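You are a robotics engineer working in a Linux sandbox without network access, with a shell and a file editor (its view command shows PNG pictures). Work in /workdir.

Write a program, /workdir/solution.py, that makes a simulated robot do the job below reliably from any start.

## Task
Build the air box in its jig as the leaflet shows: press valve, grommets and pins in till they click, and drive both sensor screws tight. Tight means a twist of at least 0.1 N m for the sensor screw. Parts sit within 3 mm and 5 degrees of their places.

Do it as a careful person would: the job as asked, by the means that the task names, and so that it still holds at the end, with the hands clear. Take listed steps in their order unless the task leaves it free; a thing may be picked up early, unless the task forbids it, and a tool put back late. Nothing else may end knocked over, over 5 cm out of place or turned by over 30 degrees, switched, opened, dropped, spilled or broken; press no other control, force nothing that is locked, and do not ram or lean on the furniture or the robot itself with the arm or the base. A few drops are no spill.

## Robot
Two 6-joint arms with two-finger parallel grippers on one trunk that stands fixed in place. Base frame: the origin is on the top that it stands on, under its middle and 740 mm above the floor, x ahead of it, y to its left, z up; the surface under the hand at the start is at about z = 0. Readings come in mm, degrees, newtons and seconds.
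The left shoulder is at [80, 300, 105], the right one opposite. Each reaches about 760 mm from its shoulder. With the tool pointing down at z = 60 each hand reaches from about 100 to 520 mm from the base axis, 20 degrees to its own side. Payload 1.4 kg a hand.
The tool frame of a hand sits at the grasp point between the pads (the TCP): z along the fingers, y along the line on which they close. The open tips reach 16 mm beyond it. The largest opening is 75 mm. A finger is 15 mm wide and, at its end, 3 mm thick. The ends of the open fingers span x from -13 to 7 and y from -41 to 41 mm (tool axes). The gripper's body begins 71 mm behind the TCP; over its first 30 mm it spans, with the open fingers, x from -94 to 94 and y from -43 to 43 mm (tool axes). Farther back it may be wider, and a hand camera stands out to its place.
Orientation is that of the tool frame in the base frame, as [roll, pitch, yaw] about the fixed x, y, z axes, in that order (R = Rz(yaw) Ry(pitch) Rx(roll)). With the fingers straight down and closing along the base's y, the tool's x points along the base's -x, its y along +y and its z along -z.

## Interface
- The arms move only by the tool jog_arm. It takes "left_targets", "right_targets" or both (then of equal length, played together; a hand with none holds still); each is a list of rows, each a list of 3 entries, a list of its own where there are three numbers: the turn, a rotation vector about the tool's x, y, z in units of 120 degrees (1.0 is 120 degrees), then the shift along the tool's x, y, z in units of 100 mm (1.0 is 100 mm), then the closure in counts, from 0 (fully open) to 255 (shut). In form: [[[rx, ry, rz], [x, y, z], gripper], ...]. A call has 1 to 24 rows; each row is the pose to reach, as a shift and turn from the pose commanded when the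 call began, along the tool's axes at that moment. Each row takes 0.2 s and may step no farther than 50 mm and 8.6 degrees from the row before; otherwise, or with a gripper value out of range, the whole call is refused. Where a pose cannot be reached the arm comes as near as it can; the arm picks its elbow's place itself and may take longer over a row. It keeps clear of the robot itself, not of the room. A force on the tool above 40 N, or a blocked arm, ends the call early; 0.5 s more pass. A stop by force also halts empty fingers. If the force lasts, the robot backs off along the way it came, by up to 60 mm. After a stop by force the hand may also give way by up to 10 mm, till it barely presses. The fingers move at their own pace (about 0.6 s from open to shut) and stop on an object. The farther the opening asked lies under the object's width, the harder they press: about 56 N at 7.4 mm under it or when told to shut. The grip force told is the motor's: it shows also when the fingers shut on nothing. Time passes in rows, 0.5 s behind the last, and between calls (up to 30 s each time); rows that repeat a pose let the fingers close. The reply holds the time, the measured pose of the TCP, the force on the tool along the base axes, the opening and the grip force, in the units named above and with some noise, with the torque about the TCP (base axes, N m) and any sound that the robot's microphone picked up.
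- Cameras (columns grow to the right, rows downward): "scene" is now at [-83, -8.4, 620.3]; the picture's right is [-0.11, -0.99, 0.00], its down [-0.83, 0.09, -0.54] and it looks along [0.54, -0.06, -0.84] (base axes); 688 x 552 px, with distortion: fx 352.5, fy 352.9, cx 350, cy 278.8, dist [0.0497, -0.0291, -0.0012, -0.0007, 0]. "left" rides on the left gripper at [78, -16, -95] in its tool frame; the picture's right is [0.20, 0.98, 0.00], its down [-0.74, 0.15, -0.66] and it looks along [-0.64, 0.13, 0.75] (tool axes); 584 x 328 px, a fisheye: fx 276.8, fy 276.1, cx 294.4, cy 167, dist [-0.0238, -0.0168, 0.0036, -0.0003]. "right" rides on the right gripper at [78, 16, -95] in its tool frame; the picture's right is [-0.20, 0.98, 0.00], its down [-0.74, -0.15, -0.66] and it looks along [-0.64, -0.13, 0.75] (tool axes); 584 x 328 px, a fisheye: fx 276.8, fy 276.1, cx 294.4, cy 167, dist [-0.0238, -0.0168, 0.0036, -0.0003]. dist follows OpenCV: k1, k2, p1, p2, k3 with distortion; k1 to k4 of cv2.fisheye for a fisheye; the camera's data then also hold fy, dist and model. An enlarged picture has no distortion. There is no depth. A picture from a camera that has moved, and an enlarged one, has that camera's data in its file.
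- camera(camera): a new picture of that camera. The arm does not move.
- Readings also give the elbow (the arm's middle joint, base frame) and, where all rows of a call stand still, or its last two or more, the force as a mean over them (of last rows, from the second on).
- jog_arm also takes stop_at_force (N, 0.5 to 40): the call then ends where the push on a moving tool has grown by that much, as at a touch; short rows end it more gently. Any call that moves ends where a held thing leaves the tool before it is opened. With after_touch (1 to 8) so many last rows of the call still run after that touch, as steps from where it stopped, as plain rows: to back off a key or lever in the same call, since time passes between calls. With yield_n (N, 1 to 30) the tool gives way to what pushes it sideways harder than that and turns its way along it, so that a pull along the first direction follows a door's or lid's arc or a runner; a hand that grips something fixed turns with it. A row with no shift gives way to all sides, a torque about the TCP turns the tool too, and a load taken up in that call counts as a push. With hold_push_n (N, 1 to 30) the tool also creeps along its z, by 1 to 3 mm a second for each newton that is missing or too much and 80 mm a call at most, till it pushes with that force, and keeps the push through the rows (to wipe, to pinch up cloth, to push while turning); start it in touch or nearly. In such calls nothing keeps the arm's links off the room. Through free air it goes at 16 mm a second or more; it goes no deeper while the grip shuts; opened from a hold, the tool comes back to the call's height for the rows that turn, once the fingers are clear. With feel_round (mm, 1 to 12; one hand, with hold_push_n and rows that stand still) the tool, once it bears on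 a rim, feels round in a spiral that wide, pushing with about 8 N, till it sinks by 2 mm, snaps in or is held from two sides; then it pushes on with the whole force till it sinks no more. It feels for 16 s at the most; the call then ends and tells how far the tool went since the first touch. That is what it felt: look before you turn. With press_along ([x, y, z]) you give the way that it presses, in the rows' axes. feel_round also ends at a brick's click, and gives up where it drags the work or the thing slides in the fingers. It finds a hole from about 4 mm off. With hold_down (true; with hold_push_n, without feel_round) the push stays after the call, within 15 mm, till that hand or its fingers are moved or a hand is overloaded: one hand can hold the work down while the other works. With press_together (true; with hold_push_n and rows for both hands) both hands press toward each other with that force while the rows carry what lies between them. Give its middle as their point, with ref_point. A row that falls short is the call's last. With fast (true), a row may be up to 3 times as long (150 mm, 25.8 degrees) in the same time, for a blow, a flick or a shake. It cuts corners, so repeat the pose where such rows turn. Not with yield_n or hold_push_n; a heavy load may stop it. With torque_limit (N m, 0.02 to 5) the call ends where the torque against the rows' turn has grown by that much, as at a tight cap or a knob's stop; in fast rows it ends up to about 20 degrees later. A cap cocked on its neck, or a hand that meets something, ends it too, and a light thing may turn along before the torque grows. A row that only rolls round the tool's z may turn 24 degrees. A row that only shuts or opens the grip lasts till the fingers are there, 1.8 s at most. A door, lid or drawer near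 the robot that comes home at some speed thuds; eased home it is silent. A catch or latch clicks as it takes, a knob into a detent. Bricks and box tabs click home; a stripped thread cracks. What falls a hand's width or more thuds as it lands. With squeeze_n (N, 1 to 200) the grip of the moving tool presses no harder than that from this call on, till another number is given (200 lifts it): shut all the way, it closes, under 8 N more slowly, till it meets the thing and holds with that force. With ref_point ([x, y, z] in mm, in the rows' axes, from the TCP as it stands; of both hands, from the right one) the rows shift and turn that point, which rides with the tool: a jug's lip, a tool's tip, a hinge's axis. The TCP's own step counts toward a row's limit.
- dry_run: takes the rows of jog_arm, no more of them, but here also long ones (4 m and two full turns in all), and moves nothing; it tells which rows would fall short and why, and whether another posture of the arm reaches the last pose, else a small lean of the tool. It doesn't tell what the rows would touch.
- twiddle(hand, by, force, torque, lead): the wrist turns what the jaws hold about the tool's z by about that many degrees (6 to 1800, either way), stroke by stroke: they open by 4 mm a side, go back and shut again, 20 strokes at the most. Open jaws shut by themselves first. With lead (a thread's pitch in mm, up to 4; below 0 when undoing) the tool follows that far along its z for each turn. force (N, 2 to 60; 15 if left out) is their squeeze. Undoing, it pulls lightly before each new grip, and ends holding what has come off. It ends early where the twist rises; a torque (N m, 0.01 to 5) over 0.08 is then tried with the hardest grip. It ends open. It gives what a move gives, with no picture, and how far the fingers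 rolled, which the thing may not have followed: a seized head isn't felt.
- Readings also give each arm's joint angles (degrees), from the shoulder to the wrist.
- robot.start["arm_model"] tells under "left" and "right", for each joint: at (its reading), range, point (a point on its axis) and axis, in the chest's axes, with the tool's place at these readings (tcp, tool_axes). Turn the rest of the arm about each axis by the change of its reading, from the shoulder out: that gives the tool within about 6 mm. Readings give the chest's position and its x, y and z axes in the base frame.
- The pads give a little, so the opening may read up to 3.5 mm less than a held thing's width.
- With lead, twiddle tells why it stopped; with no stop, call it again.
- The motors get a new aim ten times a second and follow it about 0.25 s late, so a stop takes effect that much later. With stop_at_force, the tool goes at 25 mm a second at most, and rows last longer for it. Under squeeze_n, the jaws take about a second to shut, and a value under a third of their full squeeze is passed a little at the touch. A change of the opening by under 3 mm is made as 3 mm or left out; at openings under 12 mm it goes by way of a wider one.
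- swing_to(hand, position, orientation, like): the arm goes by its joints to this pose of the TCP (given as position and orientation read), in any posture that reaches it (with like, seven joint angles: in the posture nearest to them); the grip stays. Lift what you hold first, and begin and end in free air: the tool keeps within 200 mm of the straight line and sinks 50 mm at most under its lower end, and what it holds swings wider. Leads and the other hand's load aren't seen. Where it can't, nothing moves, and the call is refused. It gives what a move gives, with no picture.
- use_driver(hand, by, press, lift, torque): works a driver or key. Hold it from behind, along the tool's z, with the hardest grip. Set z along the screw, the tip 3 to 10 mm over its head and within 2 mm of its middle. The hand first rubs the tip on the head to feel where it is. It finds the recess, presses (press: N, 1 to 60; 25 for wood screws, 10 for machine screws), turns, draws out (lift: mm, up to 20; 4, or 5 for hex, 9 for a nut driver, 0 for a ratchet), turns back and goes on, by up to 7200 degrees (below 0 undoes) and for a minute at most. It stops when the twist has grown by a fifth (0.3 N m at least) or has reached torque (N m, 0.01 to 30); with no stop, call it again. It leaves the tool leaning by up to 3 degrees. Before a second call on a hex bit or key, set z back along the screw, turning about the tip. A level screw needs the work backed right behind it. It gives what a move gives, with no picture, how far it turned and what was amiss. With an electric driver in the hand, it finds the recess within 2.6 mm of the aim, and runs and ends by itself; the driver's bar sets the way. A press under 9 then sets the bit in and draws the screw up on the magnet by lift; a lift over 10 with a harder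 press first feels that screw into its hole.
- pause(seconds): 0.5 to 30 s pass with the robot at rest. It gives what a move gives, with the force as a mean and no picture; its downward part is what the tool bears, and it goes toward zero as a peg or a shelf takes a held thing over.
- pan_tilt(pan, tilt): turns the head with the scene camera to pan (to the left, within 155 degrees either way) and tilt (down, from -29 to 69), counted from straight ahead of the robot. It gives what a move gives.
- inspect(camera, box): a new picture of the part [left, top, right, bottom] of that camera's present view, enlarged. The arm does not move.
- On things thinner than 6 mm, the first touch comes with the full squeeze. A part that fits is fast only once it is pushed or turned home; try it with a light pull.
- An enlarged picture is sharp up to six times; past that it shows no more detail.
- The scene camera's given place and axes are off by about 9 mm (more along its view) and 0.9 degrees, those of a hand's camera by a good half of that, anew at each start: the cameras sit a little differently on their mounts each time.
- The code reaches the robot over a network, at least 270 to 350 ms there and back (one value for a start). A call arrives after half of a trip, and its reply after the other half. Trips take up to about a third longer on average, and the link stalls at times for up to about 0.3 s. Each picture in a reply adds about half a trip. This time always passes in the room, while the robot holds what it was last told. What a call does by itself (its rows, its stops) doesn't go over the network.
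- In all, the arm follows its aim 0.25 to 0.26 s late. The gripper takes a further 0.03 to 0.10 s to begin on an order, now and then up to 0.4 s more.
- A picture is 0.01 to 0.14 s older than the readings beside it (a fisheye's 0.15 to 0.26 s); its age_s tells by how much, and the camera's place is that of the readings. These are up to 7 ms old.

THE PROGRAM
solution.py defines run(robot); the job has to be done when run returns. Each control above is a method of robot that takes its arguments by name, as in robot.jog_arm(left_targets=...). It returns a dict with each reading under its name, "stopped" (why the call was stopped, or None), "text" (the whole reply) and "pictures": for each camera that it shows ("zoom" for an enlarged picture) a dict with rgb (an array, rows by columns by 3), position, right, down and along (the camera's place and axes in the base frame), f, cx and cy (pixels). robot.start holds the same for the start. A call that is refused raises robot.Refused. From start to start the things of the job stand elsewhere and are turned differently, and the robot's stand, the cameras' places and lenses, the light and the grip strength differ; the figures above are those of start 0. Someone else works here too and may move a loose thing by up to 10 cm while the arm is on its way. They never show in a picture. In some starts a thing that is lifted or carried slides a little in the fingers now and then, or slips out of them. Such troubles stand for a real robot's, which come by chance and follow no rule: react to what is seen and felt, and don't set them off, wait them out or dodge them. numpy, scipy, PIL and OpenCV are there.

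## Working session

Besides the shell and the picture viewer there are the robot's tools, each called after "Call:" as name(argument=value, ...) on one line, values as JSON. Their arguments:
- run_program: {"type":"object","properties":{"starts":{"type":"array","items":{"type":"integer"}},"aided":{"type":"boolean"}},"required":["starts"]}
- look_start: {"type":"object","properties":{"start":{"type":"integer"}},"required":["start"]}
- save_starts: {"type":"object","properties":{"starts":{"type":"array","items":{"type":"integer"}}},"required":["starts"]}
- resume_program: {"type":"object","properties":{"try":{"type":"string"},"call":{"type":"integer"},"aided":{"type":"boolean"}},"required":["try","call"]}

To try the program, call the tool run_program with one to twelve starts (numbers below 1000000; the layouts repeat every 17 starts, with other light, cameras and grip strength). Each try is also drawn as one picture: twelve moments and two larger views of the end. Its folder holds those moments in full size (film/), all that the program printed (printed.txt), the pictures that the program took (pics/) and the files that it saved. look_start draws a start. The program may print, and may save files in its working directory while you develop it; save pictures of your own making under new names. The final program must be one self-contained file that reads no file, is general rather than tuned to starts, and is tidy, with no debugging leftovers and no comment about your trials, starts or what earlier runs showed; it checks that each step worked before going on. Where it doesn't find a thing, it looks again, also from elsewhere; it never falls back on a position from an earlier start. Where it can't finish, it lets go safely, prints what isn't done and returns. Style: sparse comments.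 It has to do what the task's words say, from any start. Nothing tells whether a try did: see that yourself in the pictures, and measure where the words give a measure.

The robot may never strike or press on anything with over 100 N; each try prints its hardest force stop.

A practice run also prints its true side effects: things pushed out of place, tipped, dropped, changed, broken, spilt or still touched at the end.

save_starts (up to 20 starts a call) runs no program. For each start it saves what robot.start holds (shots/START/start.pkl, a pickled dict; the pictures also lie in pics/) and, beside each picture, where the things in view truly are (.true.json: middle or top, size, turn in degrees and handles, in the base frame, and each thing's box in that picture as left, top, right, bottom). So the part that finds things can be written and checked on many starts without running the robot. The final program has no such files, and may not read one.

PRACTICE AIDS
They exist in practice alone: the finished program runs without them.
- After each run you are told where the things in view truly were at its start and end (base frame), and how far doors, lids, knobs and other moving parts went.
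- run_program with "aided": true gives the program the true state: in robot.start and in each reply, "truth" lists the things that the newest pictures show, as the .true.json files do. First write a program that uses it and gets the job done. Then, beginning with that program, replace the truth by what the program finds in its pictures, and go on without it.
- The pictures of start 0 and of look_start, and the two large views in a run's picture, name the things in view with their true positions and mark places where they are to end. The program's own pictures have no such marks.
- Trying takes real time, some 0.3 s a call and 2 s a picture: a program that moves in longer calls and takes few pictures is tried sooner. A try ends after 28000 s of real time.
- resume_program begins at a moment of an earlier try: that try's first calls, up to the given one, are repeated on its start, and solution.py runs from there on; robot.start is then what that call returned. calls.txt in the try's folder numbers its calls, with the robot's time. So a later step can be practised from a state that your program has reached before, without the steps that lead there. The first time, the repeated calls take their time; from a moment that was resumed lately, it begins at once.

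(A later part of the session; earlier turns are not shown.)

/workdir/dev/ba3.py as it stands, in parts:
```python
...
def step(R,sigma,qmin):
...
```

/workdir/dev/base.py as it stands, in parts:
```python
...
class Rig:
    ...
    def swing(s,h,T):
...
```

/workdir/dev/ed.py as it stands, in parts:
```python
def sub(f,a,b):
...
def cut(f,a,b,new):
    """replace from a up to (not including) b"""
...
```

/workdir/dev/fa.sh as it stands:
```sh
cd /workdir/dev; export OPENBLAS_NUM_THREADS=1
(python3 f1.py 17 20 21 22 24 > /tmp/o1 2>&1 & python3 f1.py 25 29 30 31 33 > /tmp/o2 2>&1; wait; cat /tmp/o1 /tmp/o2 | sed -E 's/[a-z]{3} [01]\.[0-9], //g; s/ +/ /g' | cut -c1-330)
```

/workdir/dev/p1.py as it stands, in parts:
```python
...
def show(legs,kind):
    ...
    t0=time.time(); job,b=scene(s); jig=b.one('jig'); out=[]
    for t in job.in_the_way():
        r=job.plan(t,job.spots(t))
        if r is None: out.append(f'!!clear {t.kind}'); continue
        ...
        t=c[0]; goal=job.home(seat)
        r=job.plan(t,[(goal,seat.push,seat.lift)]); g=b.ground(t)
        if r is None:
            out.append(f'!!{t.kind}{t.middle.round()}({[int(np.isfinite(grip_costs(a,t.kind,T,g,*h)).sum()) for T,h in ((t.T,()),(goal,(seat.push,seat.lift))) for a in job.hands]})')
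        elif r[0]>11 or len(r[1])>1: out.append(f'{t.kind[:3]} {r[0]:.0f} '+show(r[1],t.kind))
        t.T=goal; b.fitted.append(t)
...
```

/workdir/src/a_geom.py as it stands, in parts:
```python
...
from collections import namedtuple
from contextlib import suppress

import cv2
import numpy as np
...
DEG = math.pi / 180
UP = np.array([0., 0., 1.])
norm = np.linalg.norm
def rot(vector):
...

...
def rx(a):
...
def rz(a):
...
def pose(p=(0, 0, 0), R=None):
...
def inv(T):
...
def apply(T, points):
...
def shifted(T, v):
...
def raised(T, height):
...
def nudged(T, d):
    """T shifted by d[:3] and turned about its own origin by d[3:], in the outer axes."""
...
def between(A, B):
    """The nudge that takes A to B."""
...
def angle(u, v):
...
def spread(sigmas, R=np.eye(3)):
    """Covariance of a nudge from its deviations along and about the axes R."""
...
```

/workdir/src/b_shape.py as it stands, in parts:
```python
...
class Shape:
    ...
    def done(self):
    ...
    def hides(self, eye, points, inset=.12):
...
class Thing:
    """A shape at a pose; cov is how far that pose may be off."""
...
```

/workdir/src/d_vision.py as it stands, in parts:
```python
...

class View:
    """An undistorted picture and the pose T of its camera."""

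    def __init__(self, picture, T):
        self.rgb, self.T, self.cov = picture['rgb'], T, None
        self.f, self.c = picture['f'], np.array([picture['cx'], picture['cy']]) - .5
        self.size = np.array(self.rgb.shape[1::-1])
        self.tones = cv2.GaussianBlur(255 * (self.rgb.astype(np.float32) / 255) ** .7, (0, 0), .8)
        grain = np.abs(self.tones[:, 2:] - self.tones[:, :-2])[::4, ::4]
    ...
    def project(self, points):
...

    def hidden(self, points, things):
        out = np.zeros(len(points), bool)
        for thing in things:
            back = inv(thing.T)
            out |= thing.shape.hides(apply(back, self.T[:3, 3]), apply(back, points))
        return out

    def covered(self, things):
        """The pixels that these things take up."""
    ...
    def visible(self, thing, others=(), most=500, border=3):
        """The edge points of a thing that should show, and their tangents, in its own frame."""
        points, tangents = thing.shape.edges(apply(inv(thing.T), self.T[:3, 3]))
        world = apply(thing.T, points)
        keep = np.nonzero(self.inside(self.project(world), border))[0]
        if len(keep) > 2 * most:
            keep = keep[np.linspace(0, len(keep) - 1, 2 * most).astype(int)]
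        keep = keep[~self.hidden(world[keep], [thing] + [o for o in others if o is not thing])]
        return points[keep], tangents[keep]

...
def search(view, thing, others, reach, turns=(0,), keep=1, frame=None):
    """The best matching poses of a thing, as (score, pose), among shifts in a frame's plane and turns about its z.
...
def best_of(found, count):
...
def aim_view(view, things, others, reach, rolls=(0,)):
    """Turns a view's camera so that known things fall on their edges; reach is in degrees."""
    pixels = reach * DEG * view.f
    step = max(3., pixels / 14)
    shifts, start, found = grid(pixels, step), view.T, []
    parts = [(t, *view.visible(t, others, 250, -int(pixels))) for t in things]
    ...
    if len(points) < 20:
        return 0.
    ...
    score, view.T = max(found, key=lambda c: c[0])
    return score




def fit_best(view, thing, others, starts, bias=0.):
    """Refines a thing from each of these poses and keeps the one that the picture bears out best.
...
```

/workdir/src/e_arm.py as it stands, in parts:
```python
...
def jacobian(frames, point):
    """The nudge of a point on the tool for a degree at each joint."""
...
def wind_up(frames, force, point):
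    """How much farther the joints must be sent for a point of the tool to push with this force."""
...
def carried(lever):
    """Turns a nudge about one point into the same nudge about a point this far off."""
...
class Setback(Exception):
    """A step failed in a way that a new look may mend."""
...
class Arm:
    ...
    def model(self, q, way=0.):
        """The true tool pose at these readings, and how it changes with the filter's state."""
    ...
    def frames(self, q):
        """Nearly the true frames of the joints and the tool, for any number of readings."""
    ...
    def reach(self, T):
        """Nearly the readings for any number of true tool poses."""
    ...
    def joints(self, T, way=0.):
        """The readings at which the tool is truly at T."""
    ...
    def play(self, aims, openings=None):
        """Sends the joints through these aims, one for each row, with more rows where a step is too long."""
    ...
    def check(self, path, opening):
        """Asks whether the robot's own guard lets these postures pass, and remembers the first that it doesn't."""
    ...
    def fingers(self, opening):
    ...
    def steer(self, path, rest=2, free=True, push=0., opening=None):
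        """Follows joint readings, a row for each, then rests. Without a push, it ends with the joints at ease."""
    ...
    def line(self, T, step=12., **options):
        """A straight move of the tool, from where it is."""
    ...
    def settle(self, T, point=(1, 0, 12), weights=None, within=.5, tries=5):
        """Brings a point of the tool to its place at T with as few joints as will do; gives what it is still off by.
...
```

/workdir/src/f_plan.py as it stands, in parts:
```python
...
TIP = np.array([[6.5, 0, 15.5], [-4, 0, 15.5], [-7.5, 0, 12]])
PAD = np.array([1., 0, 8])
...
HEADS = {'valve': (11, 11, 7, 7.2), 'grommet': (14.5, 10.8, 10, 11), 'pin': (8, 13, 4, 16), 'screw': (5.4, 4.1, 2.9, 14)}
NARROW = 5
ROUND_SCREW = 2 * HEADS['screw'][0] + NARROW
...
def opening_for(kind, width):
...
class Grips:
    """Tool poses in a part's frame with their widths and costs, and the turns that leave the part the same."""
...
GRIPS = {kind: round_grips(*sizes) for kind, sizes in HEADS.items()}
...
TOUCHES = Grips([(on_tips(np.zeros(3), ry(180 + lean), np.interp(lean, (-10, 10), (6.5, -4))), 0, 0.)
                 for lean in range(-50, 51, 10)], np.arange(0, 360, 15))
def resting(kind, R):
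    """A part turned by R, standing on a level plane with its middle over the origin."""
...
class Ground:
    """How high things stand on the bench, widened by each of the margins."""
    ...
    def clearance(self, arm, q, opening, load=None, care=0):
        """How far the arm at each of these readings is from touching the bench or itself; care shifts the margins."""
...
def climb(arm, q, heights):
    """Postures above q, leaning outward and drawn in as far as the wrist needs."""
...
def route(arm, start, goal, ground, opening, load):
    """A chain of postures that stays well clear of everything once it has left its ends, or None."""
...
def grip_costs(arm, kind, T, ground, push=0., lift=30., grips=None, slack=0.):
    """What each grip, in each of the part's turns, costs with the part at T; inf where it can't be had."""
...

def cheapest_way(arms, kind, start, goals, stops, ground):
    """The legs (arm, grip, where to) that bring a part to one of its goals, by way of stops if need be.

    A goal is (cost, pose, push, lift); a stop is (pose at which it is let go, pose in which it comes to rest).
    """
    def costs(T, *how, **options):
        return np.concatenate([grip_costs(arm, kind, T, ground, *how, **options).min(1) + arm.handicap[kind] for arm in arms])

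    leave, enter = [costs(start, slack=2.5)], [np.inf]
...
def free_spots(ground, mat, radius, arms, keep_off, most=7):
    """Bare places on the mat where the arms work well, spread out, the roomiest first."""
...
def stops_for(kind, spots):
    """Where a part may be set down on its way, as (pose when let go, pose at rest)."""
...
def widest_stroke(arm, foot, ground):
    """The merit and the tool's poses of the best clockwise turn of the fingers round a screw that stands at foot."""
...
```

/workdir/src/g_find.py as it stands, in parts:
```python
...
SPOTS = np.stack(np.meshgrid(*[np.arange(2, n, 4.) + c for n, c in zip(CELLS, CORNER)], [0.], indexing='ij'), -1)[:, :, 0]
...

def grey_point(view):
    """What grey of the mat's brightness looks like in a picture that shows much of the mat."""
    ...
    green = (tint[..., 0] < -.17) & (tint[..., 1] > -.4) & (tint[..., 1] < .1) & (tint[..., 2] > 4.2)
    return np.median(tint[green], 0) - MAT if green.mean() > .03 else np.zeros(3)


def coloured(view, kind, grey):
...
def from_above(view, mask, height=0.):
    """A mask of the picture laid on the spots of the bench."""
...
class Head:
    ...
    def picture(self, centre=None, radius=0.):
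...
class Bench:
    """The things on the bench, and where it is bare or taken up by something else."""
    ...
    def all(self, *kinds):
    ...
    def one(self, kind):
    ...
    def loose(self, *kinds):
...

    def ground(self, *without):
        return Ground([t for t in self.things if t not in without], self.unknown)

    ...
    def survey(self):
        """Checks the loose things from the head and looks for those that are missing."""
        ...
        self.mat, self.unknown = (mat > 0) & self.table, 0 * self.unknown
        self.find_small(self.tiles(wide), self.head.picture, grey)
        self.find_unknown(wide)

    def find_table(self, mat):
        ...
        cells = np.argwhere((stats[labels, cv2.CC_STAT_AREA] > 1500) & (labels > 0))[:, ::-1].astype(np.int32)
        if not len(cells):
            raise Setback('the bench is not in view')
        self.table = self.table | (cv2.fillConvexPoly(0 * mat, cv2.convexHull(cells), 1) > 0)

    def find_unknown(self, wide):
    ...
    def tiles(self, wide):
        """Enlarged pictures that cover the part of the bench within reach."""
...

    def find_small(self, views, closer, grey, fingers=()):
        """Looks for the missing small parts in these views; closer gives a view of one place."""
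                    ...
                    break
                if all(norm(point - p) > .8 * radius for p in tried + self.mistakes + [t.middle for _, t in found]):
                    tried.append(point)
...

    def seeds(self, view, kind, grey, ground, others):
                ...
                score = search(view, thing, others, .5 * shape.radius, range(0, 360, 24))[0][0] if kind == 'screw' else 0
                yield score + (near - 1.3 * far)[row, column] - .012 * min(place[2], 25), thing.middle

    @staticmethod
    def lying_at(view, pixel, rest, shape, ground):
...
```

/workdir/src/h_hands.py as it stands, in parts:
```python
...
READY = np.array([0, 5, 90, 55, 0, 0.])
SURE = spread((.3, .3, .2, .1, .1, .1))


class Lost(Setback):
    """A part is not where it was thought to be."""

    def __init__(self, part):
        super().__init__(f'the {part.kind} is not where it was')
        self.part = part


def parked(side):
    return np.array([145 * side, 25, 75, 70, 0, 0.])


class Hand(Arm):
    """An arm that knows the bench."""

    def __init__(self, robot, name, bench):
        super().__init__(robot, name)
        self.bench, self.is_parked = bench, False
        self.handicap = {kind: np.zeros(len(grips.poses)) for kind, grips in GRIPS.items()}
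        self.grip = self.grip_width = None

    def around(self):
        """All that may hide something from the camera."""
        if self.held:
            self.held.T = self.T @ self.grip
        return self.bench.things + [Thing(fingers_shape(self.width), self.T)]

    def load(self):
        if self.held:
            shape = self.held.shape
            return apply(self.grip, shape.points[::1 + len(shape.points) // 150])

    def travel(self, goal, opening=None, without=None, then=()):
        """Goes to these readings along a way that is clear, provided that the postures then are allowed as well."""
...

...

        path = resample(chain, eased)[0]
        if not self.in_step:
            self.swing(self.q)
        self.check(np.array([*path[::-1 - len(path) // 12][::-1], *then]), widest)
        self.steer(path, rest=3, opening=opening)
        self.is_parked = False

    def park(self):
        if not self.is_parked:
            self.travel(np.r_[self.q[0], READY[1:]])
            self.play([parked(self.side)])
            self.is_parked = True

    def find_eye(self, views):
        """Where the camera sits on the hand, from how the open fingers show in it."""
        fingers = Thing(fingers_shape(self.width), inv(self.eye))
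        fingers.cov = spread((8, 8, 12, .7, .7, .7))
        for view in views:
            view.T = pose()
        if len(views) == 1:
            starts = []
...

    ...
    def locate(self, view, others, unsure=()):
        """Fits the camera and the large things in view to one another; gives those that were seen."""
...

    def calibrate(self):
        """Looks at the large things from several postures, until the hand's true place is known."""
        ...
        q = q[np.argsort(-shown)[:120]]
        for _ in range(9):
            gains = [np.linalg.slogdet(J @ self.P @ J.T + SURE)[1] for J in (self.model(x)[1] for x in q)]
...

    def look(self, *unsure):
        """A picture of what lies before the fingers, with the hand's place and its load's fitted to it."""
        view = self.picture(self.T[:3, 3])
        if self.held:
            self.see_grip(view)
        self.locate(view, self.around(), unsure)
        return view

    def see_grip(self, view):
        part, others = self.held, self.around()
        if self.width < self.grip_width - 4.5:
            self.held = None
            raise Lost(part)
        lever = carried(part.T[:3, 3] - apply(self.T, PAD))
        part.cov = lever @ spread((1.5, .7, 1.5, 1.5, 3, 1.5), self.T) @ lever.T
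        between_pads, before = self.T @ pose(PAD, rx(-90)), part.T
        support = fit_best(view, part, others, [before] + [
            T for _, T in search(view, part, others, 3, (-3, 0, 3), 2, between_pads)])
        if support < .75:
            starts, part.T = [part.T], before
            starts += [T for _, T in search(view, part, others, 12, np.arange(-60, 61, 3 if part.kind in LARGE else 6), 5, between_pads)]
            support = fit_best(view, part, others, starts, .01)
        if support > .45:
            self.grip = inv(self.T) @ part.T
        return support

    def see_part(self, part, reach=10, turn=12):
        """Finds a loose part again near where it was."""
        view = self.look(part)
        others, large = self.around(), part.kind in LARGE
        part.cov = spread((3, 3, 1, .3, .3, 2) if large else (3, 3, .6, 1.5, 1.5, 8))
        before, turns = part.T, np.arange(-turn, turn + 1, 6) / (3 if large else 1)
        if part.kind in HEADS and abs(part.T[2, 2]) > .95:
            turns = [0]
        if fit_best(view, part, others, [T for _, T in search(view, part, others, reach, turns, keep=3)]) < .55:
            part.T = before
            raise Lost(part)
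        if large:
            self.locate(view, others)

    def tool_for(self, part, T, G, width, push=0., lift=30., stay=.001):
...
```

```bash
cd /workdir/dev; python3 - <<'EOF'
import sys; sys.path.insert(0,'/workdir/dev')
from ed import *
cut('h_hands.py','READY = ','    def around(','''SURE = spread((.3, .3, .2, .1, .1, .1))
# Where to try next, beside the seat as seen, when a part lands on the rim.
TAPS = [(0, 0), (0, 0), (.9, 0), (-.9, 0), (0, .9), (0, -.9), (1.3, 1.3), (-1.3, -1.3), (1.3, -1.3), (-1.3, 1.3)]


class Lost(Setback):
    """A part is not where it was thought to be."""

    def __init__(self, part):
        super().__init__(f'the {part.kind} is not where it was')
        self.part = part


class Hand(Arm):
    """An arm that knows the bench."""

    def __init__(self, robot, name, bench):
        super().__init__(robot, name)
        self.bench, self.is_parked, self.grey = bench, False, np.zeros(3)
        self.handicap = {kind: np.zeros(len(grips.poses)) for kind, grips in GRIPS.items()}
        self.grip = self.taken = self.grip_width = None
        self.chance = np.random.default_rng(1)

    def call(self, control, **arguments):
        try:
            super().call(control, **arguments)
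        except Stopped as stop:
            if self.held and 'left the tool' in str(stop):
                self.lose()
            raise

    def lose(self):
        part, self.held = self.held, None
        raise Lost(part)

''')
cut('h_hands.py','    def travel(','        pace = ','''    def high(self, azimuth):
        """A posture above all things, as near to this azimuth as the pole allows."""
        return np.array([self.side * max(self.side * azimuth, -40), -5, 85, 65, 0, 0.])

    def travel(self, goal, opening=None, then=()):
        """Goes to these readings along a way that is clear, provided that the postures then are allowed as well."""
        if np.isnan([goal, *then]).any():
            raise Setback('out of reach')
        if self.is_parked:
            self.is_parked = False
            self.play([self.high(self.q[0]), self.high(goal[0])])
        widest = max(self.width, opening or 0)
        chain = route(self, self.q, goal, self.bench.ground(self.held), widest, self.load())
        if chain is None:
            raise Setback('no clear way')
''')
cut('h_hands.py','''        if not self.in_step:
            self.swing(self.q)''','    def find_eye(','''        self.check(np.array([*path[::-1 - len(path) // 12][::-1], *then]), widest)
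        self.steer(path, rest=3, opening=opening)

    def rise(self, height):
        self.steer(climb(self, self.q, np.linspace(0, height, 5)[1:])[1:])

    def park(self):
        """Swings the arm out of the head's view."""
        if not self.is_parked:
            try:
                self.travel(self.high(self.q[0]))
            except Setback:
                self.rise(80)
            self.play([self.high(self.q[0]), self.high(145 * self.side), np.array([145 * self.side, 25, 60, 85, 0, 0])])
            self.is_parked = True

''')
cut('h_hands.py','    def calibrate(','        for _ in range(9):','''    def outlooks(self, points, farthest):
        """Postures high over the bench, and which of the points the camera would have before it in each."""
        q = self.chance.uniform((-60, -10, 60, 35, -40, -90), (100, 50, 140, 82, 40, 90), (1500, 6)) * (self.side, 1, 1, 1, 1, 1)
        q = q[self.bench.ground().clearance(self, q, OPEN, care=3) > 45]
        cameras = self.frames(q)[-1] @ self.eye
        p = (points - cameras[:, None, :3, 3]) @ cameras[:, :3, :3]
        return q, (norm(p[..., :2], axis=2) < .5 * p[..., 2]) & (p[..., 2] < farthest)

    def calibrate(self):
        """Looks at the large things from several postures, until the hand's true place is known."""
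        views, good = [], 0
        q, shown = self.outlooks(np.vstack([apply(t.T, t.shape.points[::len(t.shape.points) // 40])
                                            for t in self.bench.all(*PLATES, *LARGE)]), 400)
        q = q[np.argsort(-shown.sum(1))[:120]]
''')
cut('h_hands.py','    def look(self',None,'''    def look(self, *unsure):
        """A picture of what lies before the fingers, with the hand's place and its load's fitted to it."""
        view = self.picture(self.T[:3, 3])
        self.grey = grey_point(view, self.grey)
        if self.held:
            self.see_grip(view)
        self.locate(view, self.around(), unsure)
        return view

    def sweep(self, points):
        """Looks for the missing small parts at these points; gives the points that the hand cannot see."""
        q, shown = self.outlooks(points, 330)
        worth = np.ones(len(points))
        while (shown @ worth).max(initial=0) > 6 and any(map(self.bench.missing, SMALL)):
            k = np.argmax(shown @ worth / (1 + norm(q - self.q, axis=1) / 300))
            self.travel(q[k], OPEN)
            view, others = self.look(), self.around()
            self.bench.find_table(from_above(view, coloured(view, 'mat', self.grey)))
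            self.bench.find_small([view], self.picture, self.grey, others[-1:])
            worth[shown[k]] *= .4 * view.hidden(points[shown[k]], others)
            shown[k] = False
        return points[worth > 0]

    def see_grip(self, view):
        """Finds how the load sits between the fingers, starting from how it was taken."""
        part, others = self.held, self.around()
        if self.width < self.grip_width - 4.5:
            self.lose()
        between_pads, part.T = self.T @ pose(PAD, rx(-90)), self.T @ self.taken
        before, lever = part.T, carried(part.T[:3, 3] - apply(self.T, PAD))
        part.cov = lever @ spread((1.5, .7, 1.5, 1.5, 3, 1.5), self.T) @ lever.T
        starts = [before] + best_of(search(view, part, others, 3, (-3, 0, 3), 2, between_pads), 2)
        support = fit_best(view, part, others, starts, .005)
        if support < .75:
            starts, part.T = [part.T], before
            turns = np.arange(-60, 61, 3 if part.kind in LARGE else 6)
            starts += best_of(search(view, part, others, 12, turns, 5, between_pads), 5)
            support = fit_best(view, part, others, starts, .01)
        if support > .45:
            self.grip = inv(self.T) @ part.T
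            if norm(between(before, part.T) / (1, 1, 1, 2, 2, 2)) > 4:
                self.taken = self.grip
        return support

    def see_part(self, part):
        """Finds a loose part again near where it was; tells whether it lies much as was thought."""
        view = self.look(part)
        others, large, before = self.around(), part.kind in LARGE, part.T
        part.cov = spread((3, 3, 1, .3, .3, 2) if large else (3, 3, .6, 1.5, 1.5, 8))
        upright = part.kind in HEADS and abs(part.T[2, 2]) > .95
        turns = [0] if upright else (-4, -2, 0, 2, 4) if large else range(-30, 31, 6)
        support = fit_best(view, part, others, best_of(search(view, part, others, 10, turns, 3), 3))
        if support < .8 and not large:
            rival, match = self.bench.match(view, part.kind, view.project(apply(before, part.shape.middle)),
                                            self.bench.ground(*self.bench.loose(*SMALL)), [t for t in others if t is not part])
            if rival > support + .05:
                support, part.T = rival, match.T
        if support < .55:
            part.T = before
            self.bench.mistakes.append(part.middle)
            raise Lost(part)
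        if large:
            self.locate(view, others)
        return angle(part.T[:3, 2], before[:3, 2]) < 15 and norm(between(before, part.T)[:3]) < 15

    def vantage(self, part):
        """The cost and the readings of the best posture for seeing a part from aslant."""
        T = pose(part.middle * (1, 1, 0) + (apply(part.T, part.shape.corners)[:, 2].max() + 30) * UP)
        costs = grip_costs(self, part.kind, T, self.bench.ground(), lift=0, grips=TOUCHES)
        tools = (T @ TOUCHES.turns[None] @ TOUCHES.poses[:, None])[np.isfinite(costs)]
        if not len(tools):
            return np.inf, None
        q, eyes = self.reach(tools), (tools @ self.eye)[:, :3, 3]
        costs = (costs[np.isfinite(costs)] / 2 + np.abs([angle(eye - part.middle, UP) - 45 for eye in eyes]) / 8
                 + norm(q - self.q, axis=1) / 150)
        points = apply(part.T, part.shape.points[::1 + len(part.shape.points) // 60])
        points = points[points[:, 2] > part.middle[2]]
        others = [t for t in self.bench.things if t is not part]
        for k, index in enumerate(np.argsort(costs)):
            costs[index] += 8 * (hidden(eyes[index], points, others).mean() if k < 40 else 1)
        return costs.min(), q[costs.argmin()]

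    def gauge(self, part, home):
        """Measures how far a part is off its place, as a nudge; it is lost if it is not in its seat at all."""
        view, before = self.look(part), part.T
        others, round_ = self.around(), part.kind in HEADS
        part.cov = spread((.4, .4, 4, 1.5, 1.5, .1) if round_ else (1.5, 1.5, 3, 1.5, 1.5, 1.5))
        starts = [raised(home, height) for height in (0, 2, 4, 7, 11, 16)]
        if not round_:
            part.T = home
            starts += best_of(search(view, part, others, 6, (-3, 0, 3), 2), 2)
        if fit_best(view, part, others, starts, .003) < .6:
            part.T = before
            raise Lost(part)
        return between(home, part.T)

    def tool_for(self, part, T, G, width, push=0., lift=30., stay=.001):
        """The best tool pose for holding a part by the grip G with the part at T; stay is the cost of a degree's turn."""
        grips = Grips([(G, width, 0.)], GRIPS[part.kind].angles)
        costs = grip_costs(self, part.kind, T, self.bench.ground(part), push, lift, grips, 3.5)[0]
        costs += [stay * norm(between(self.T, T @ turn @ G)[3:]) for turn in grips.turns]
        if not np.isfinite(costs.min()):
            raise Setback(f'no room for the hand at the {part.kind}')
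        return T @ grips.turns[costs.argmin()] @ G

    def opening_at(self, part, tool, width):
        """The widest useful opening that there is room for."""
        openings = np.linspace(opening_for(part.kind, width), width + NARROW, 4)
        gaps = self.bench.ground(part).clearance(self, np.tile(self.reach(tool), (4, 1)), openings)
        return openings[np.r_[gaps[:-1] > -3, True].argmax()]

    def pick(self, part, k):
        """Takes a part up by its k-th grip, unless it turns out to lie otherwise than planned."""
        G, width = GRIPS[part.kind].poses[k], GRIPS[part.kind].widths[k]
        tool = self.tool_for(part, part.T, G, width)
        above = max(30, apply(part.T, part.shape.corners)[:, 2].max() + 12 - apply(tool, TIP)[:, 2].min())
        self.travel(climb(self, self.joints(tool), [above])[1], self.opening_at(part, tool, width), [self.joints(tool)])
        if not self.see_part(part):
            return False
        tool = self.tool_for(part, part.T, G, width, stay=.1)
        self.line(raised(tool, above - 16), opening=self.opening_at(part, tool, width))
        self.settle(raised(tool, above - 16), weights=np.diag([1, 1, .3, .3, .3, .3]), within=1, tries=2)
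        self.line(tool, 7)
        self.settle(tool, weights=np.diag([1, 1, 1, .3, .3, .3]), within=1, tries=2)
        off = between(inv(G), inv(self.T) @ tool @ inv(G)) * (1, 0, 1, 0, 1, 0)
        self.shut()
        if not width - 4 < self.width < width + 3:
            self.let_go()
            raise Lost(part)
        self.held, self.grip_width = part, width
        self.grip = self.taken = nudged(inv(G), off)
        self.rise(28)
        self.look()
        return True

    def shut(self):
        """Shuts the fingers; their knock on a thin wall may stop the call."""
        try:
            self.fingers(0)
        except Stopped:
            self.fingers(0)

    def let_go(self, rise=30):
        part, self.held = self.held, None
        if part:
            part.T = self.T @ self.grip
        self.fingers(max(self.width + 7, 12))
        self.rise(rise)

    def set_down(self, T):
        part = self.held
        tool = self.tool_for(part, T, inv(self.grip), self.grip_width)
        self.travel(self.joints(raised(tool, 22)), then=[self.joints(tool)])
        self.look()
        tool = self.tool_for(part, T, inv(self.grip), self.grip_width, stay=.1)
        self.line(raised(tool, 5), 8)
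        self.settle(raised(tool, 5), weights=np.diag([.3, .3, 1, .4, .4, .1]), within=1, tries=2)
        self.line(raised(tool, -1), 3)
        self.let_go()
        part.T = T

    def insert(self, host, seat, goal):
        """Puts the held part into its seat, presses it as hard as the grip allows, and lets go."""
        part = self.held
        tool = self.tool_for(part, goal, inv(self.grip), self.grip_width, seat.push, seat.lift)
        place = inv(host.T) @ goal
        self.travel(self.joints(raised(tool, seat.lift)), then=[self.joints(tool)])
        for aside in TAPS:
            tool = self.hover(host, shifted(place, (*aside, 0)), seat.depth)
            if self.enter(tool, seat.depth):
                clicked = self.press(tool, part.T[:3, 3], seat.push)
                self.let_go(min(seat.lift + 10, 30))
                return clicked
            self.line(raised(tool, seat.depth + 4), free=False)
        raise Setback(f'the {part.kind} does not go in')

    def hover(self, host, place, depth):
        """Brings the held part just over the mouth of its seat; gives the tool's pose with the part home."""
        part = self.held
        weights = np.diag([1, 1, .25, 1, 1, 1.3] if part.kind in LARGE else [1, 1, .25, .2, .2, .02 if part.kind in HEADS else .4])
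        for attempt in range(4):
            self.look()
            tool = self.tool_for(part, host.T @ place, inv(self.grip), self.grip_width, lift=depth + 3, stay=.3)
            q = self.joints(raised(tool, depth - 2))
            q[1] += 5.5 / jacobian(self.frames(q), tool[:3, 3])[2, 1]
            above, tip = self.model(q)[0], apply(self.grip, (0, 0, part.shape.corners[:, 2].min()))
            if attempt and norm(weights @ between(self.T @ pose(tip), above @ pose(tip))) < .8:
                break
            if norm(between(self.T, above)[:3]) > 3:
                self.line(above, 8)
            self.settle(above, tip, weights)
        return tool

    def enter(self, tool, depth):
        """Lowers the held part from over the mouth of its seat, at first with one joint alone; tells whether it went in."""
        sink = (tool[2, 3] + depth - 5 - self.T[2, 3]) / jacobian(self.frames(self.q), tool[:3, 3])[2, 1]
        with suppress(Stopped):
            self.steer([self.q + (0, sink * k / 3, 0, 0, 0, 0) for k in (1, 2, 3)], free=False)
            if self.held.kind in LARGE or self.T[2, 3] - tool[2, 3] < depth - 2.5:
                self.line(raised(tool, -1.5), 4, free=False)
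        self.around()
        return self.T[2, 3] - tool[2, 3] < min(5, depth - 2.5)

    def press(self, tool, point, most):
        """Pushes a point of the tool straight down, harder and harder, until something clicks; tells whether it did."""
        q, self.sounds = self.joints(tool), ''
        with suppress(Stopped):
            for force in np.linspace(0, most, math.ceil(most / 7) + 1)[1:]:
                self.steer([q], rest=3, free=False, push=wind_up(self.frames(q), -force * UP, point))
                if re.search('snap|click', self.sounds):
                    break
        self.steer([self.q], rest=0, free=False)
        return bool(re.search('snap|click', self.sounds))

    def touch_for(self, part, force):
        """The cost and the pose of the shut fingers for pressing on a part's top."""
        T = pose(apply(part.T, TOPS[part.kind]))
        costs = grip_costs(self, part.kind, T, self.bench.ground(), force, 15, TOUCHES, 2.5)
        k, s = np.unravel_index(costs.argmin(), costs.shape)
        return costs[k, s], T @ TOUCHES.turns[s] @ TOUCHES.poses[k]

    def push_down(self, part, force):
        tool = self.touch_for(part, force)[1]
        self.travel(self.joints(raised(tool, 14)), 0, [self.joints(tool)])
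        self.look()
        self.line(raised(tool, 4), 6)
        self.settle(raised(tool, 4), TIP[:2].mean(0), np.diag([1, 1, .3, .1, .1, .1]), .8, 3)
        self.line(raised(tool, -1), 3, free=False)
        clicked = self.press(raised(tool, -1), apply(part.T, TOPS[part.kind]), force)
        self.rise(25)
        return clicked

    def turn_screw(self, cover, hole, tools, height, strokes, push):
        """Turns a screw whose head is this high over the flange, stroke by stroke; tells whether it got tight."""
        tools = inv(cover.T) @ tools
        middle = len(tools) // 2
        self.travel(climb(self, self.joints(cover.T @ tools[middle]), [height + 16])[1], ROUND_SCREW)
        self.look()
        tools, foot = cover.T @ tools, apply(cover.T, (*hole, FLANGE))
        self.line(raised(tools[middle], height + 7))
        self.settle(raised(tools[middle], height + 7), apply(inv(tools[middle]), foot), np.diag([1, 1, .3, .3, .3, .1]), .6, 4)
        tools = tools[np.linspace(0, len(tools) - 1, math.ceil(len(tools) / 1.75)).round().astype(int)]
        level = np.array([self.joints(T) for T in tools])
        up = np.array([self.joints(raised(T, 1)) for T in tools]) - level
        newton = np.array([wind_up(self.frames(q), -UP, foot) for q in level])
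        sinks, idle, firm = (angle(tools[0, :3, 1], tools[-1, :3, 1]) - 6) / 360, None, 0
        try:
            for _ in range(strokes):
                riding = height < 4
                path, bear = level + up * (0 if riding else height - 3.5), newton * 2.5 * riding
                if idle is None:
                    self.steer([path[len(path) // 2]], free=False)
                    self.steer(path[len(path) // 2:], rest=0, free=False)
                    self.stroke(path, bear, bear, ROUND_SCREW)
                    idle = self.twist
                self.stroke(path, bear, bear if riding else newton * push, 0)
                if not 7 < self.width < 11.5:
                    break
                firm = firm + 1 if riding and self.twist - idle > FIRM else 0
                if firm == 3:
                    return True
                height = max(0, height - sinks)
            return False
        finally:
            self.steer([self.q], rest=0, free=False)
            self.fingers(ROUND_SCREW)
            self.rise(20)

    def stroke(self, path, bear, push, opening):
        """From the end of a path: opens, goes back along it, closes to an opening and follows it again."""
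        ways = np.sign(np.gradient(path, axis=0))
        back = [q + self.lag(-way) + b for q, way, b in zip(path, ways, bear)][::-1]
        ahead = [q + self.lag(way) + p for q, way, p in zip(path, ways, push)]
        eased = [path[-1] + self.lag(0) + bear[-1]] * 2
        self.play(eased + back[1:] + back[-1:] * 2 + ahead[1:] + ahead[-1:] * 2,
                  [self.opening] + [ROUND_SCREW] * (len(path) + 1) + [opening] * (len(path) + 2))
''')
sub('h_hands.py',"# Where to try next,","FIRM = .13\n# Where to try next,")
sub('d_vision.py','''    def hidden(self, points, things):
        out = np.zeros(len(points), bool)
        for thing in things:
            back = inv(thing.T)
            out |= thing.shape.hides(apply(back, self.T[:3, 3]), apply(back, points))
        return out

''','')
sub('d_vision.py',"~self.hidden(world[keep],","~hidden(self.T[:3, 3], world[keep],")
sub('d_vision.py',"class View:",'''def hidden(eye, points, things):
    out = np.zeros(len(points), bool)
    for thing in things:
        back = inv(thing.T)
        out |= thing.shape.hides(apply(back, eye), apply(back, points))
    return out


class View:''')
sub('d_vision.py',"    return score\n\n\n\n\n","    return score\n\n\n")
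sub('h_hands.py',"view.hidden(points[shown[k]], others)","hidden(view.T[:3, 3], points[shown[k]], others)")
sub('g_find.py',"def grey_point(view):","def grey_point(view, otherwise=(0, 0, 0)):")
sub('g_find.py',"if green.mean() > .03 else np.zeros(3)","if green.mean() > .03 else np.array(otherwise)")
sub('g_find.py','''        if not len(cells):
            raise Setback('the bench is not in view')
        self.table = self.table | (cv2.fillConvexPoly(0 * mat, cv2.convexHull(cells), 1) > 0)
''','''        if len(cells):
            self.table = self.table | (cv2.fillConvexPoly(0 * mat, cv2.convexHull(cells), 1) > 0)
''')
sub('g_find.py',"self.find_small(self.tiles(wide), self.head.picture, grey)","self.find_small(self.tiles(wide), self.head.picture, grey, skip=[\n            p for p in self.mistakes if sum(norm(p - other) < 8 for other in self.mistakes) > 1])")
sub('g_find.py',"def find_small(self, views, closer, grey, fingers=()):","def find_small(self, views, closer, grey, fingers=(), skip=()):")
sub('g_find.py',"tried + self.mistakes + [t.middle for _, t in found]","[*tried, *skip, *[t.middle for _, t in found]]")
sub('g_find.py','''- .012 * min(place[2], 25), thing.middle
''','''- .012 * min(place[2], 25), thing.middle
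        view.maps.clear()
''')
EOF
cat > /workdir/src/i_job.py <<'EOF'


# ---------------------------------------------------------------- the job

class Job:
    def __init__(self, robot):
        self.bench = Bench(robot)
        self.hands = [Hand(robot, name, self.bench) for name in ('left', 'right')]
        self.hand, self.offered, self.seated, self.tight = None, {}, {}, set()

    def steps(self):
        return ([('find the parts', self.take_stock), ('clear the jig', self.make_room)]
                + [(f'fit the {seat.kind}', partial(self.fit, seat)) for seat in SEATS]
                + [('tighten a screw', partial(self.tighten, seat)) for seat in SEATS if seat.kind == 'screw'])

    def persist(self, step, tries=8):
        """Does a step, starting afresh with a look at the bench whenever it goes wrong; tells whether it got done."""
        for attempt in range(tries):
            try:
                if attempt:
                    self.recover()
                    self.bench.survey()
                step()
                return True
            except Setback as setback:
                print('Setback:', setback)
                if isinstance(setback, Lost):
                    self.forget(setback.part)
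        return False

    def forget(self, part):
        self.seated = {seat: p for seat, p in self.seated.items() if p is not part}
        self.bench.things = [t for t in self.bench.things if t is not part]
        self.bench.fitted = list(self.seated.values())

    def recover(self):
        """Puts down what is held and takes both arms away."""
        for hand in self.hands:
            if hand.held:
                self.put_away(hand)
            hand.park()

    def put_away(self, hand):
        part = hand.held
        hand.rise(15)
        hand.look()
        ground, grips = self.bench.ground(part), Grips([(inv(hand.grip), hand.grip_width, 0.)], GRIPS[part.kind].angles)
        places = [release for release, _ in self.stops(part)]
        places += [shifted(resting(part.kind, rz(yaw) @ part.T[:3, :3]), T[:3, 3] * (1, 1, 0))
                   for T in places[::8] for yaw in (0, 45, -45, 90, -90)]
        costs = [grip_costs(hand, part.kind, T, ground, grips=grips, slack=3).min() + 10 * (n >= len(self.stops(part)))
                 + norm(between(part.T, T)) / 200 for n, T in enumerate(places)]
        hand.set_down(places[np.argmin(costs)])

    def use(self, hand):
        """Clears the bench for this hand; tells whether it was ready for work."""
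        self.hand = hand
        for other in self.hands:
            if other is not hand:
                other.park()
        if hand.calibrated:
            return True
        hand.calibrate()
        return False

    def best_hand(self, option):
        """The hand with the cheapest (cost, plan), made ready, and its plan."""
        while True:
            (cost, plan), hand = min(((option(h), h) for h in self.hands), key=lambda o: o[0][0] + (o[1] is not self.hand))
            if not np.isfinite(cost):
                raise Setback('neither hand can get there')
            if self.use(hand):
                return hand, plan

    def watch(self, part):
        hand, q = self.best_hand(lambda h: h.vantage(part))
        hand.travel(q, 30)
        return hand

    def take_stock(self):
        self.recover()
        self.bench.survey()
        jig = self.bench.one('jig')
        for screw in self.bench.loose('screw'):
            self.watch(screw).see_part(screw)
        self.sweep(lambda points: np.all(np.abs(apply(inv(jig.T), points)[:, :2]) < (190, 130), 1))

    def sweep(self, where):
        """Looks with the hands for missing parts, at the chosen ones of the points that are not plainly bare."""
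        points = SPOTS[::3, ::3][~self.bench.mat[::3, ::3]]
        points = points[(points[:, 0] > 30) & (norm(np.abs(points[:, :2]) - (60, 300), axis=1) < 560)]
        points[:, 2] = self.bench.ground().height(points) + 6
        points = points[where(points) & (points[:, 2] < 30)]
        for hand in sorted(self.hands, key=lambda h: -h.side * self.bench.one('jig').T[1, 3]):
            if len(points) > 6 and any(map(self.bench.missing, SMALL)):
                self.use(hand)
                points = hand.sweep(points)

    def home(self, seat):
        return self.bench.one(seat.host).T @ pose(seat.at)

    def goals(self, seat):
        """Ways into a seat: straight, and for parts with a long shank also a little tilted."""
        home, tip = self.home(seat), pose((0, 0, SHAPES[seat.kind].corners[:, 2].min()))
        tilts = [rot(rz(a) @ (6, 0, 0)) for a in range(0, 360, 45) if seat.kind in ('pin', 'screw')]
        return [(0, home, seat.push, seat.lift)] + [(9, home @ tip @ pose(R=R) @ inv(tip), seat.push, seat.lift) for R in tilts]

    def finished_box(self):
        """What is yet to stand in the jig."""
        things = {'jig': self.bench.one('jig')}
        for seat in SEATS:
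            things[seat.kind] = Thing(SHAPES[seat.kind], things[seat.host].T @ pose(seat.at), seat.kind)
        return [things[kind] for kind in (*LARGE, 'sensor')]

    def stops(self, part):
        ground = self.bench.ground(part, extra=self.finished_box())
        return stops_for(part.kind, free_spots(ground, self.bench.mat, part.shape.radius, self.hands, self.bench.one('jig').T[:2, 3]))

    def plan(self, part, goals):
        return cheapest_way(self.hands, part.kind, part.T, goals, self.stops(part), self.bench.ground(part), self.hand)

    def fetch(self, parts, goals):
        """Takes up the part that is easiest to bring to one of the goals; gives the hand and that goal's pose."""
        for _ in range(10):
            ways = [(way, part) for part in parts if (way := self.plan(part, goals()))]
            if not ways:
                raise Setback(f'no way to move the {parts[0].kind}')
            (_, ((hand, k, T), *later)), part = min(ways, key=lambda w: w[0][0])
            parts = [part]
            if self.use(hand):
                blame = np.exp(-.1 * (np.arange(len(hand.handicap[part.kind])) - k) ** 2)
                hand.handicap[part.kind] += 3 * blame
                taken = hand.pick(part, k)
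                hand.handicap[part.kind] -= 3 * blame
                if taken and not later:
                    return hand, T
                if taken:
                    hand.set_down(T)
                    hand.see_part(part)
        raise Setback(f'the {parts[0].kind} does not come to lie as needed')

    def in_the_way(self):
        """The small parts that lie on the jig, or so near that the box would bar the way to them."""
        jig, box = self.bench.one('jig'), self.finished_box()
        for part in self.bench.loose(*SMALL):
            beside = np.abs(apply(inv(jig.T), part.middle)[:2]) - (148, 88)
            if np.all(beside < 8):
                yield part
            elif np.all(beside < 120):
                now, then = (min(grip_costs(hand, part.kind, part.T, ground, slack=2.5).min() for hand in self.hands)
                             for ground in (self.bench.ground(part), self.bench.ground(part, extra=box)))
                if then > now + 3:
                    yield part

    def make_room(self):
        for part in list(self.in_the_way()):
            hand, T = self.fetch([part], partial(self.spots, part))
            hand.set_down(T)
            hand.see_part(part)

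    def spots(self, part):
        return [(4 * (not np.allclose(release, rest)), release, 0, 30) for release, rest in self.stops(part)]

    def candidates(self, kind):
        """The loose parts of a kind, searched for if none is known."""
        if not self.bench.loose(kind):
            self.recover()
            self.bench.survey()
        if not self.bench.loose(kind) and kind in SMALL:
            self.sweep(lambda points: points[:, 0] < 660)
        if not self.bench.loose(kind):
            self.bench.mat[:] = False
            raise Setback(f'no {kind} is to be seen')
        return self.bench.loose(kind)

    def fit(self, seat):
        if seat in self.seated:
            return
        if seat.host != 'jig' and not self.bench.all(seat.host):
            raise Setback(f'the {seat.host} is missing')
        if seat.kind == 'housing':
            self.make_room()
        part, clicked = self.offered.pop(seat, None), False
        if part not in self.bench.things:
            hand, goal = self.fetch(self.candidates(seat.kind), partial(self.goals, seat))
            part = hand.held
            clicked = hand.insert(self.bench.one(seat.host), seat, goal)
        self.offered[seat] = part
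        self.secure(part, seat, clicked)
        self.seated[seat] = part
        self.bench.fitted.append(part)

    def secure(self, part, seat, clicked):
        """Makes sure that a part is home, pressing on its top if it is not."""
        for force in (28, 36, 44, 0):
            hand, home = self.watch(part), self.home(seat)
            if seat.kind == 'filter' and home[:3, 0] @ part.T[:3, 0] < 0:
                home = home @ pose(R=rz(180))
            off = hand.gauge(part, home)
            high = off[2] + norm(off[3:5]) * DEG * part.shape.radius / 2 * (seat.kind not in HEADS)
            askew = norm(off[:2]) > 3 or abs(off[5]) > 4
            if not askew and (high < 1.5 if clicked or seat.push < 20 else high < .8 and force > 28):
                part.T = pose(part.T[:3, 3] - off[2] * UP, rz(off[5]) @ home[:3, :3])
                part.cov = spread((.7, .7, .3, .15, .15, .4))
                return
            if askew or not force:
                break
            force = force if seat.push else force / 3
            hand, _ = self.best_hand(lambda h: h.touch_for(part, force))
            clicked = hand.push_down(part, force)
        del self.offered[seat]
        raise Setback(f'the {seat.kind} is not home')

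    def tighten(self, seat):
        """Turns a screw down with the fingers, checking now and then that it sinks."""
        self.fit(seat)
        screw, cover, hole = self.seated[seat], self.bench.one('cover'), seat.at[:2]
        height, push, tight = seat.at[2] - FLANGE, 5, False
        for _ in range(14):
            before, height = height, self.watch(screw).gauge(screw, cover.T @ pose((*hole, FLANGE)))[2]
            if tight and height < 1:
                return
            if height > 6 and before - height < .3:
                push = min(push + 2, 12)
            foot, ground = apply(cover.T, (*hole, FLANGE)), self.bench.ground(screw)
            hand, tools = self.best_hand(lambda h: widest_stroke(h, foot, ground))
            turn = 500 if height > 6 else 900 if height > 3.5 else 360 * height + 500
            tight = hand.turn_screw(cover, hole, tools, max(height, 0), math.ceil(turn / (4 * len(tools) - 10)), push)
        raise Setback('the screw does not get tight')


def run(robot):
    job = Job(robot)
    steps = job.steps()
    while steps and job.persist(steps[0][1]):
        del steps[0]
    job.finish()
    print('Not done:', ', '.join(name for name, _ in steps)) if steps else print('The air box is built.')
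EOF
python3 - <<'EOF'
import sys; sys.path.insert(0,'/workdir/dev')
from ed import *
sub('a_geom.py','from contextlib import suppress\n','from contextlib import suppress\nfrom functools import partial\n')
sub('g_find.py','''    def ground(self, *without):
        return Ground([t for t in self.things if t not in without], self.unknown)''','''    def ground(self, *without, extra=()):
        return Ground([t for t in [*self.things, *extra] if t not in without], self.unknown)''')
sub('f_plan.py',"def cheapest_way(arms, kind, start, goals, stops, ground):","def cheapest_way(arms, kind, start, goals, stops, ground, ready):")
sub('f_plan.py',"+ arm.handicap[kind] for arm in arms])","+ arm.handicap[kind]\n                               + (arm is not ready) for arm in arms])")
sub('f_plan.py',"    A goal is (cost, pose, push, lift); a stop is (pose at which it is let go, pose in which it comes to rest).\n","    A goal is (cost, pose, push, lift); a stop is (pose at which it is let go, pose in which it comes to rest).\n    The arm that is ready is preferred.\n")
sub('i_job.py','''    def put_away(self, hand):''','''    def finish(self):
        """Leaves the hands empty and clear, whatever else went wrong."""
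        for hand in self.hands:
            for _ in range(3):
                with suppress(Setback):
                    if hand.held:
                        self.put_away(hand)
            for _ in range(3):
                with suppress(Setback):
                    hand.park()

    def put_away(self, hand):''')
sub('i_job.py','''        places = [release for release, _ in self.stops(part)]
        places += [shifted(resting(part.kind, rz(yaw) @ part.T[:3, :3]), T[:3, 3] * (1, 1, 0))
                   for T in places[::8] for yaw in (0, 45, -45, 90, -90)]
        costs = [grip_costs(hand, part.kind, T, ground, grips=grips, slack=3).min() + 10 * (n >= len(self.stops(part)))
                 + norm(between(part.T, T)) / 200 for n, T in enumerate(places)]
        hand.set_down(places[np.argmin(costs)])
''','''        places = [(cost, T) for cost, T, _, _ in self.spots(part)]
        places += [(10, shifted(resting(part.kind, rz(yaw) @ part.T[:3, :3]), T[:3, 3] * (1, 1, 0)))
                   for _, T in places[::8] for yaw in (0, 45, -45, 90, -90)]
        if not places:
            raise Setback('no bare place on the bench')
        hand.set_down(min(places, key=lambda p: p[0] + norm(between(part.T, p[1])) / 200
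                          + grip_costs(hand, part.kind, p[1], ground, grips=grips, slack=3).min())[1])
''')
sub('i_job.py',"self.hand, self.offered, self.seated, self.tight = None, {}, {}, set()","self.hand, self.offered, self.seated = None, {}, {}")
sub('i_job.py',"('find the parts', self.take_stock), ('clear the jig', self.make_room)]","('find the parts', self.take_stock)]")
sub('../dev/p1.py' if False else '/workdir/dev/p1.py',"for t in job.in_the_way():\n        r=job.plan(t,job.spots(t))","for t in list(job.in_the_way()):\n        out.append('mv'+t.kind[:3]); r=job.plan(t,job.spots(t))")
sub('/workdir/dev/p1.py',"r=job.plan(t,[(goal,seat.push,seat.lift)])","r=job.plan(t,job.goals(seat))")
sub('/workdir/dev/p1.py',"+show(r[1],t.kind))","+show(r[1],t.kind)+(' TILT' if angle(r[1][-1][2][:3,2],UP)>2 else ''))")
EOF
export OPENBLAS_NUM_THREADS=1; (python3 p1.py 0 1 2 3 4 5 6 7 8 > /tmp/o1 2>&1 & python3 p1.py 9 10 11 12 13 14 15 16 > /tmp/o2 2>&1; wait; cat /tmp/o1 /tmp/o2)
```

```text
0 16s mvval | mvpin | gro 18 l140@[396,356] l60 | pin 23 r90@[149,29] l60 | pin 25 l90@[147,29] r60 | scr 16 r65@[148,23] l60
1 16s mvsen | mvpin | mvscr | mvscr | pin 18 r130@[148,30] l45 | pin 23 l95@[147,29] r60 | scr 15 r75@[148,23] l60
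2 14s mvsen | mvpin | mvscr | pin 17 r95@[82,-640] r55 | scr 34 r80
3 9s mvval | mvpin | mvpin | pin 20 l50 TILT | pin 11 l55
4 23s mvgro | mvscr | mvscr | !!cover[ 526. -672.   39.]([0, 4, 1, 21]) | pin 21 r115@[55,-591] r45 | pin 13 l80 | pin 26 l55@[98,-76] r55 | scr 13 r35
5 15s mvval | mvgro | mvpin | mvscr | pin 18 l100@[102,636] l55 | scr 15 l80@[83,629] l40
6 10s mvpin | mvscr | pin 24 r90@[372,-278] r60 | pin 13 l70
7 17s mvsen | mvpin | mvpin | mvscr | mvscr | pin 22 l90@[323,393] l55 | sen 13 r0@[110,-613] r23 | scr 15 r75@[148,23] l60
8 20s mvsen | mvgro | mvgro | mvscr | mvscr | !!pin[230. 379.   8.]([0, 0, 274, 101]) | pin 22 l90@[408,302] l55 | pin 17 l85@[160,-110] r60 | scr 16 r65@[160,-107] l45
9 20s mvsen | mvval | mvpin | mvpin | mvscr | mvscr | pin 20 l105@[287,377] l55 | pin 22 r90@[121,117] l65 | scr 17 r50@[85,108] l50
10 11s mvsen | mvval | mvgro | pin 25 l95@[263,429] l55 | pin 25 l90@[162,52] r60
11 15s mvval | mvpin | mvpin | mvscr | cov 13 r15@[436,-420] r8 | pin 31 l90@[356,314] l70 | scr 18 r75@[85,108] l50
12 19s mvval | mvpin | mvscr | pin 14 l70 | pin 16 r95@[169,-19] l65 | pin 12 r70 | pin 19 l95@[157,71] r60 | scr 15 r80@[171,-17] l50
13 20s mvgro | mvpin | mvpin | mvscr | val 28 l140@[412,294] l50@[380,384] l10 | pin 13 r50 | pin 17 l80 | scr 15 r75@[148,23] l60
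14 17s mvval | mvgro | mvpin | mvscr | cov 15 r23@[460,-568] r30 | pin 16 l110@[265,427] l60 | pin 19 l70@[347,393] l55 | scr 15 r75@[148,31] l60
15 17s mvsen | mvgro | mvpin | mvscr | cov 15 r15@[460,-568] r23 | pin 16 r100@[148,26] r45 | pin 13 r50 | pin 21 l70@[86,92] r55 | scr 15 r75@[148,23] l60 | scr 12 r60
16 23s mvsen | mvpin | mvpin | val 32 l140@[380,330] l50@[204,8] r5 | pin 20 r105@[209,-23] l50 | pin 20 l115@[384,330] l55 | pin 12 r70 | pin 17 r95@[82,-640] r55 | scr 21 r75@[171,-17] l50 | scr 28 l105@[168,-25] r35
```

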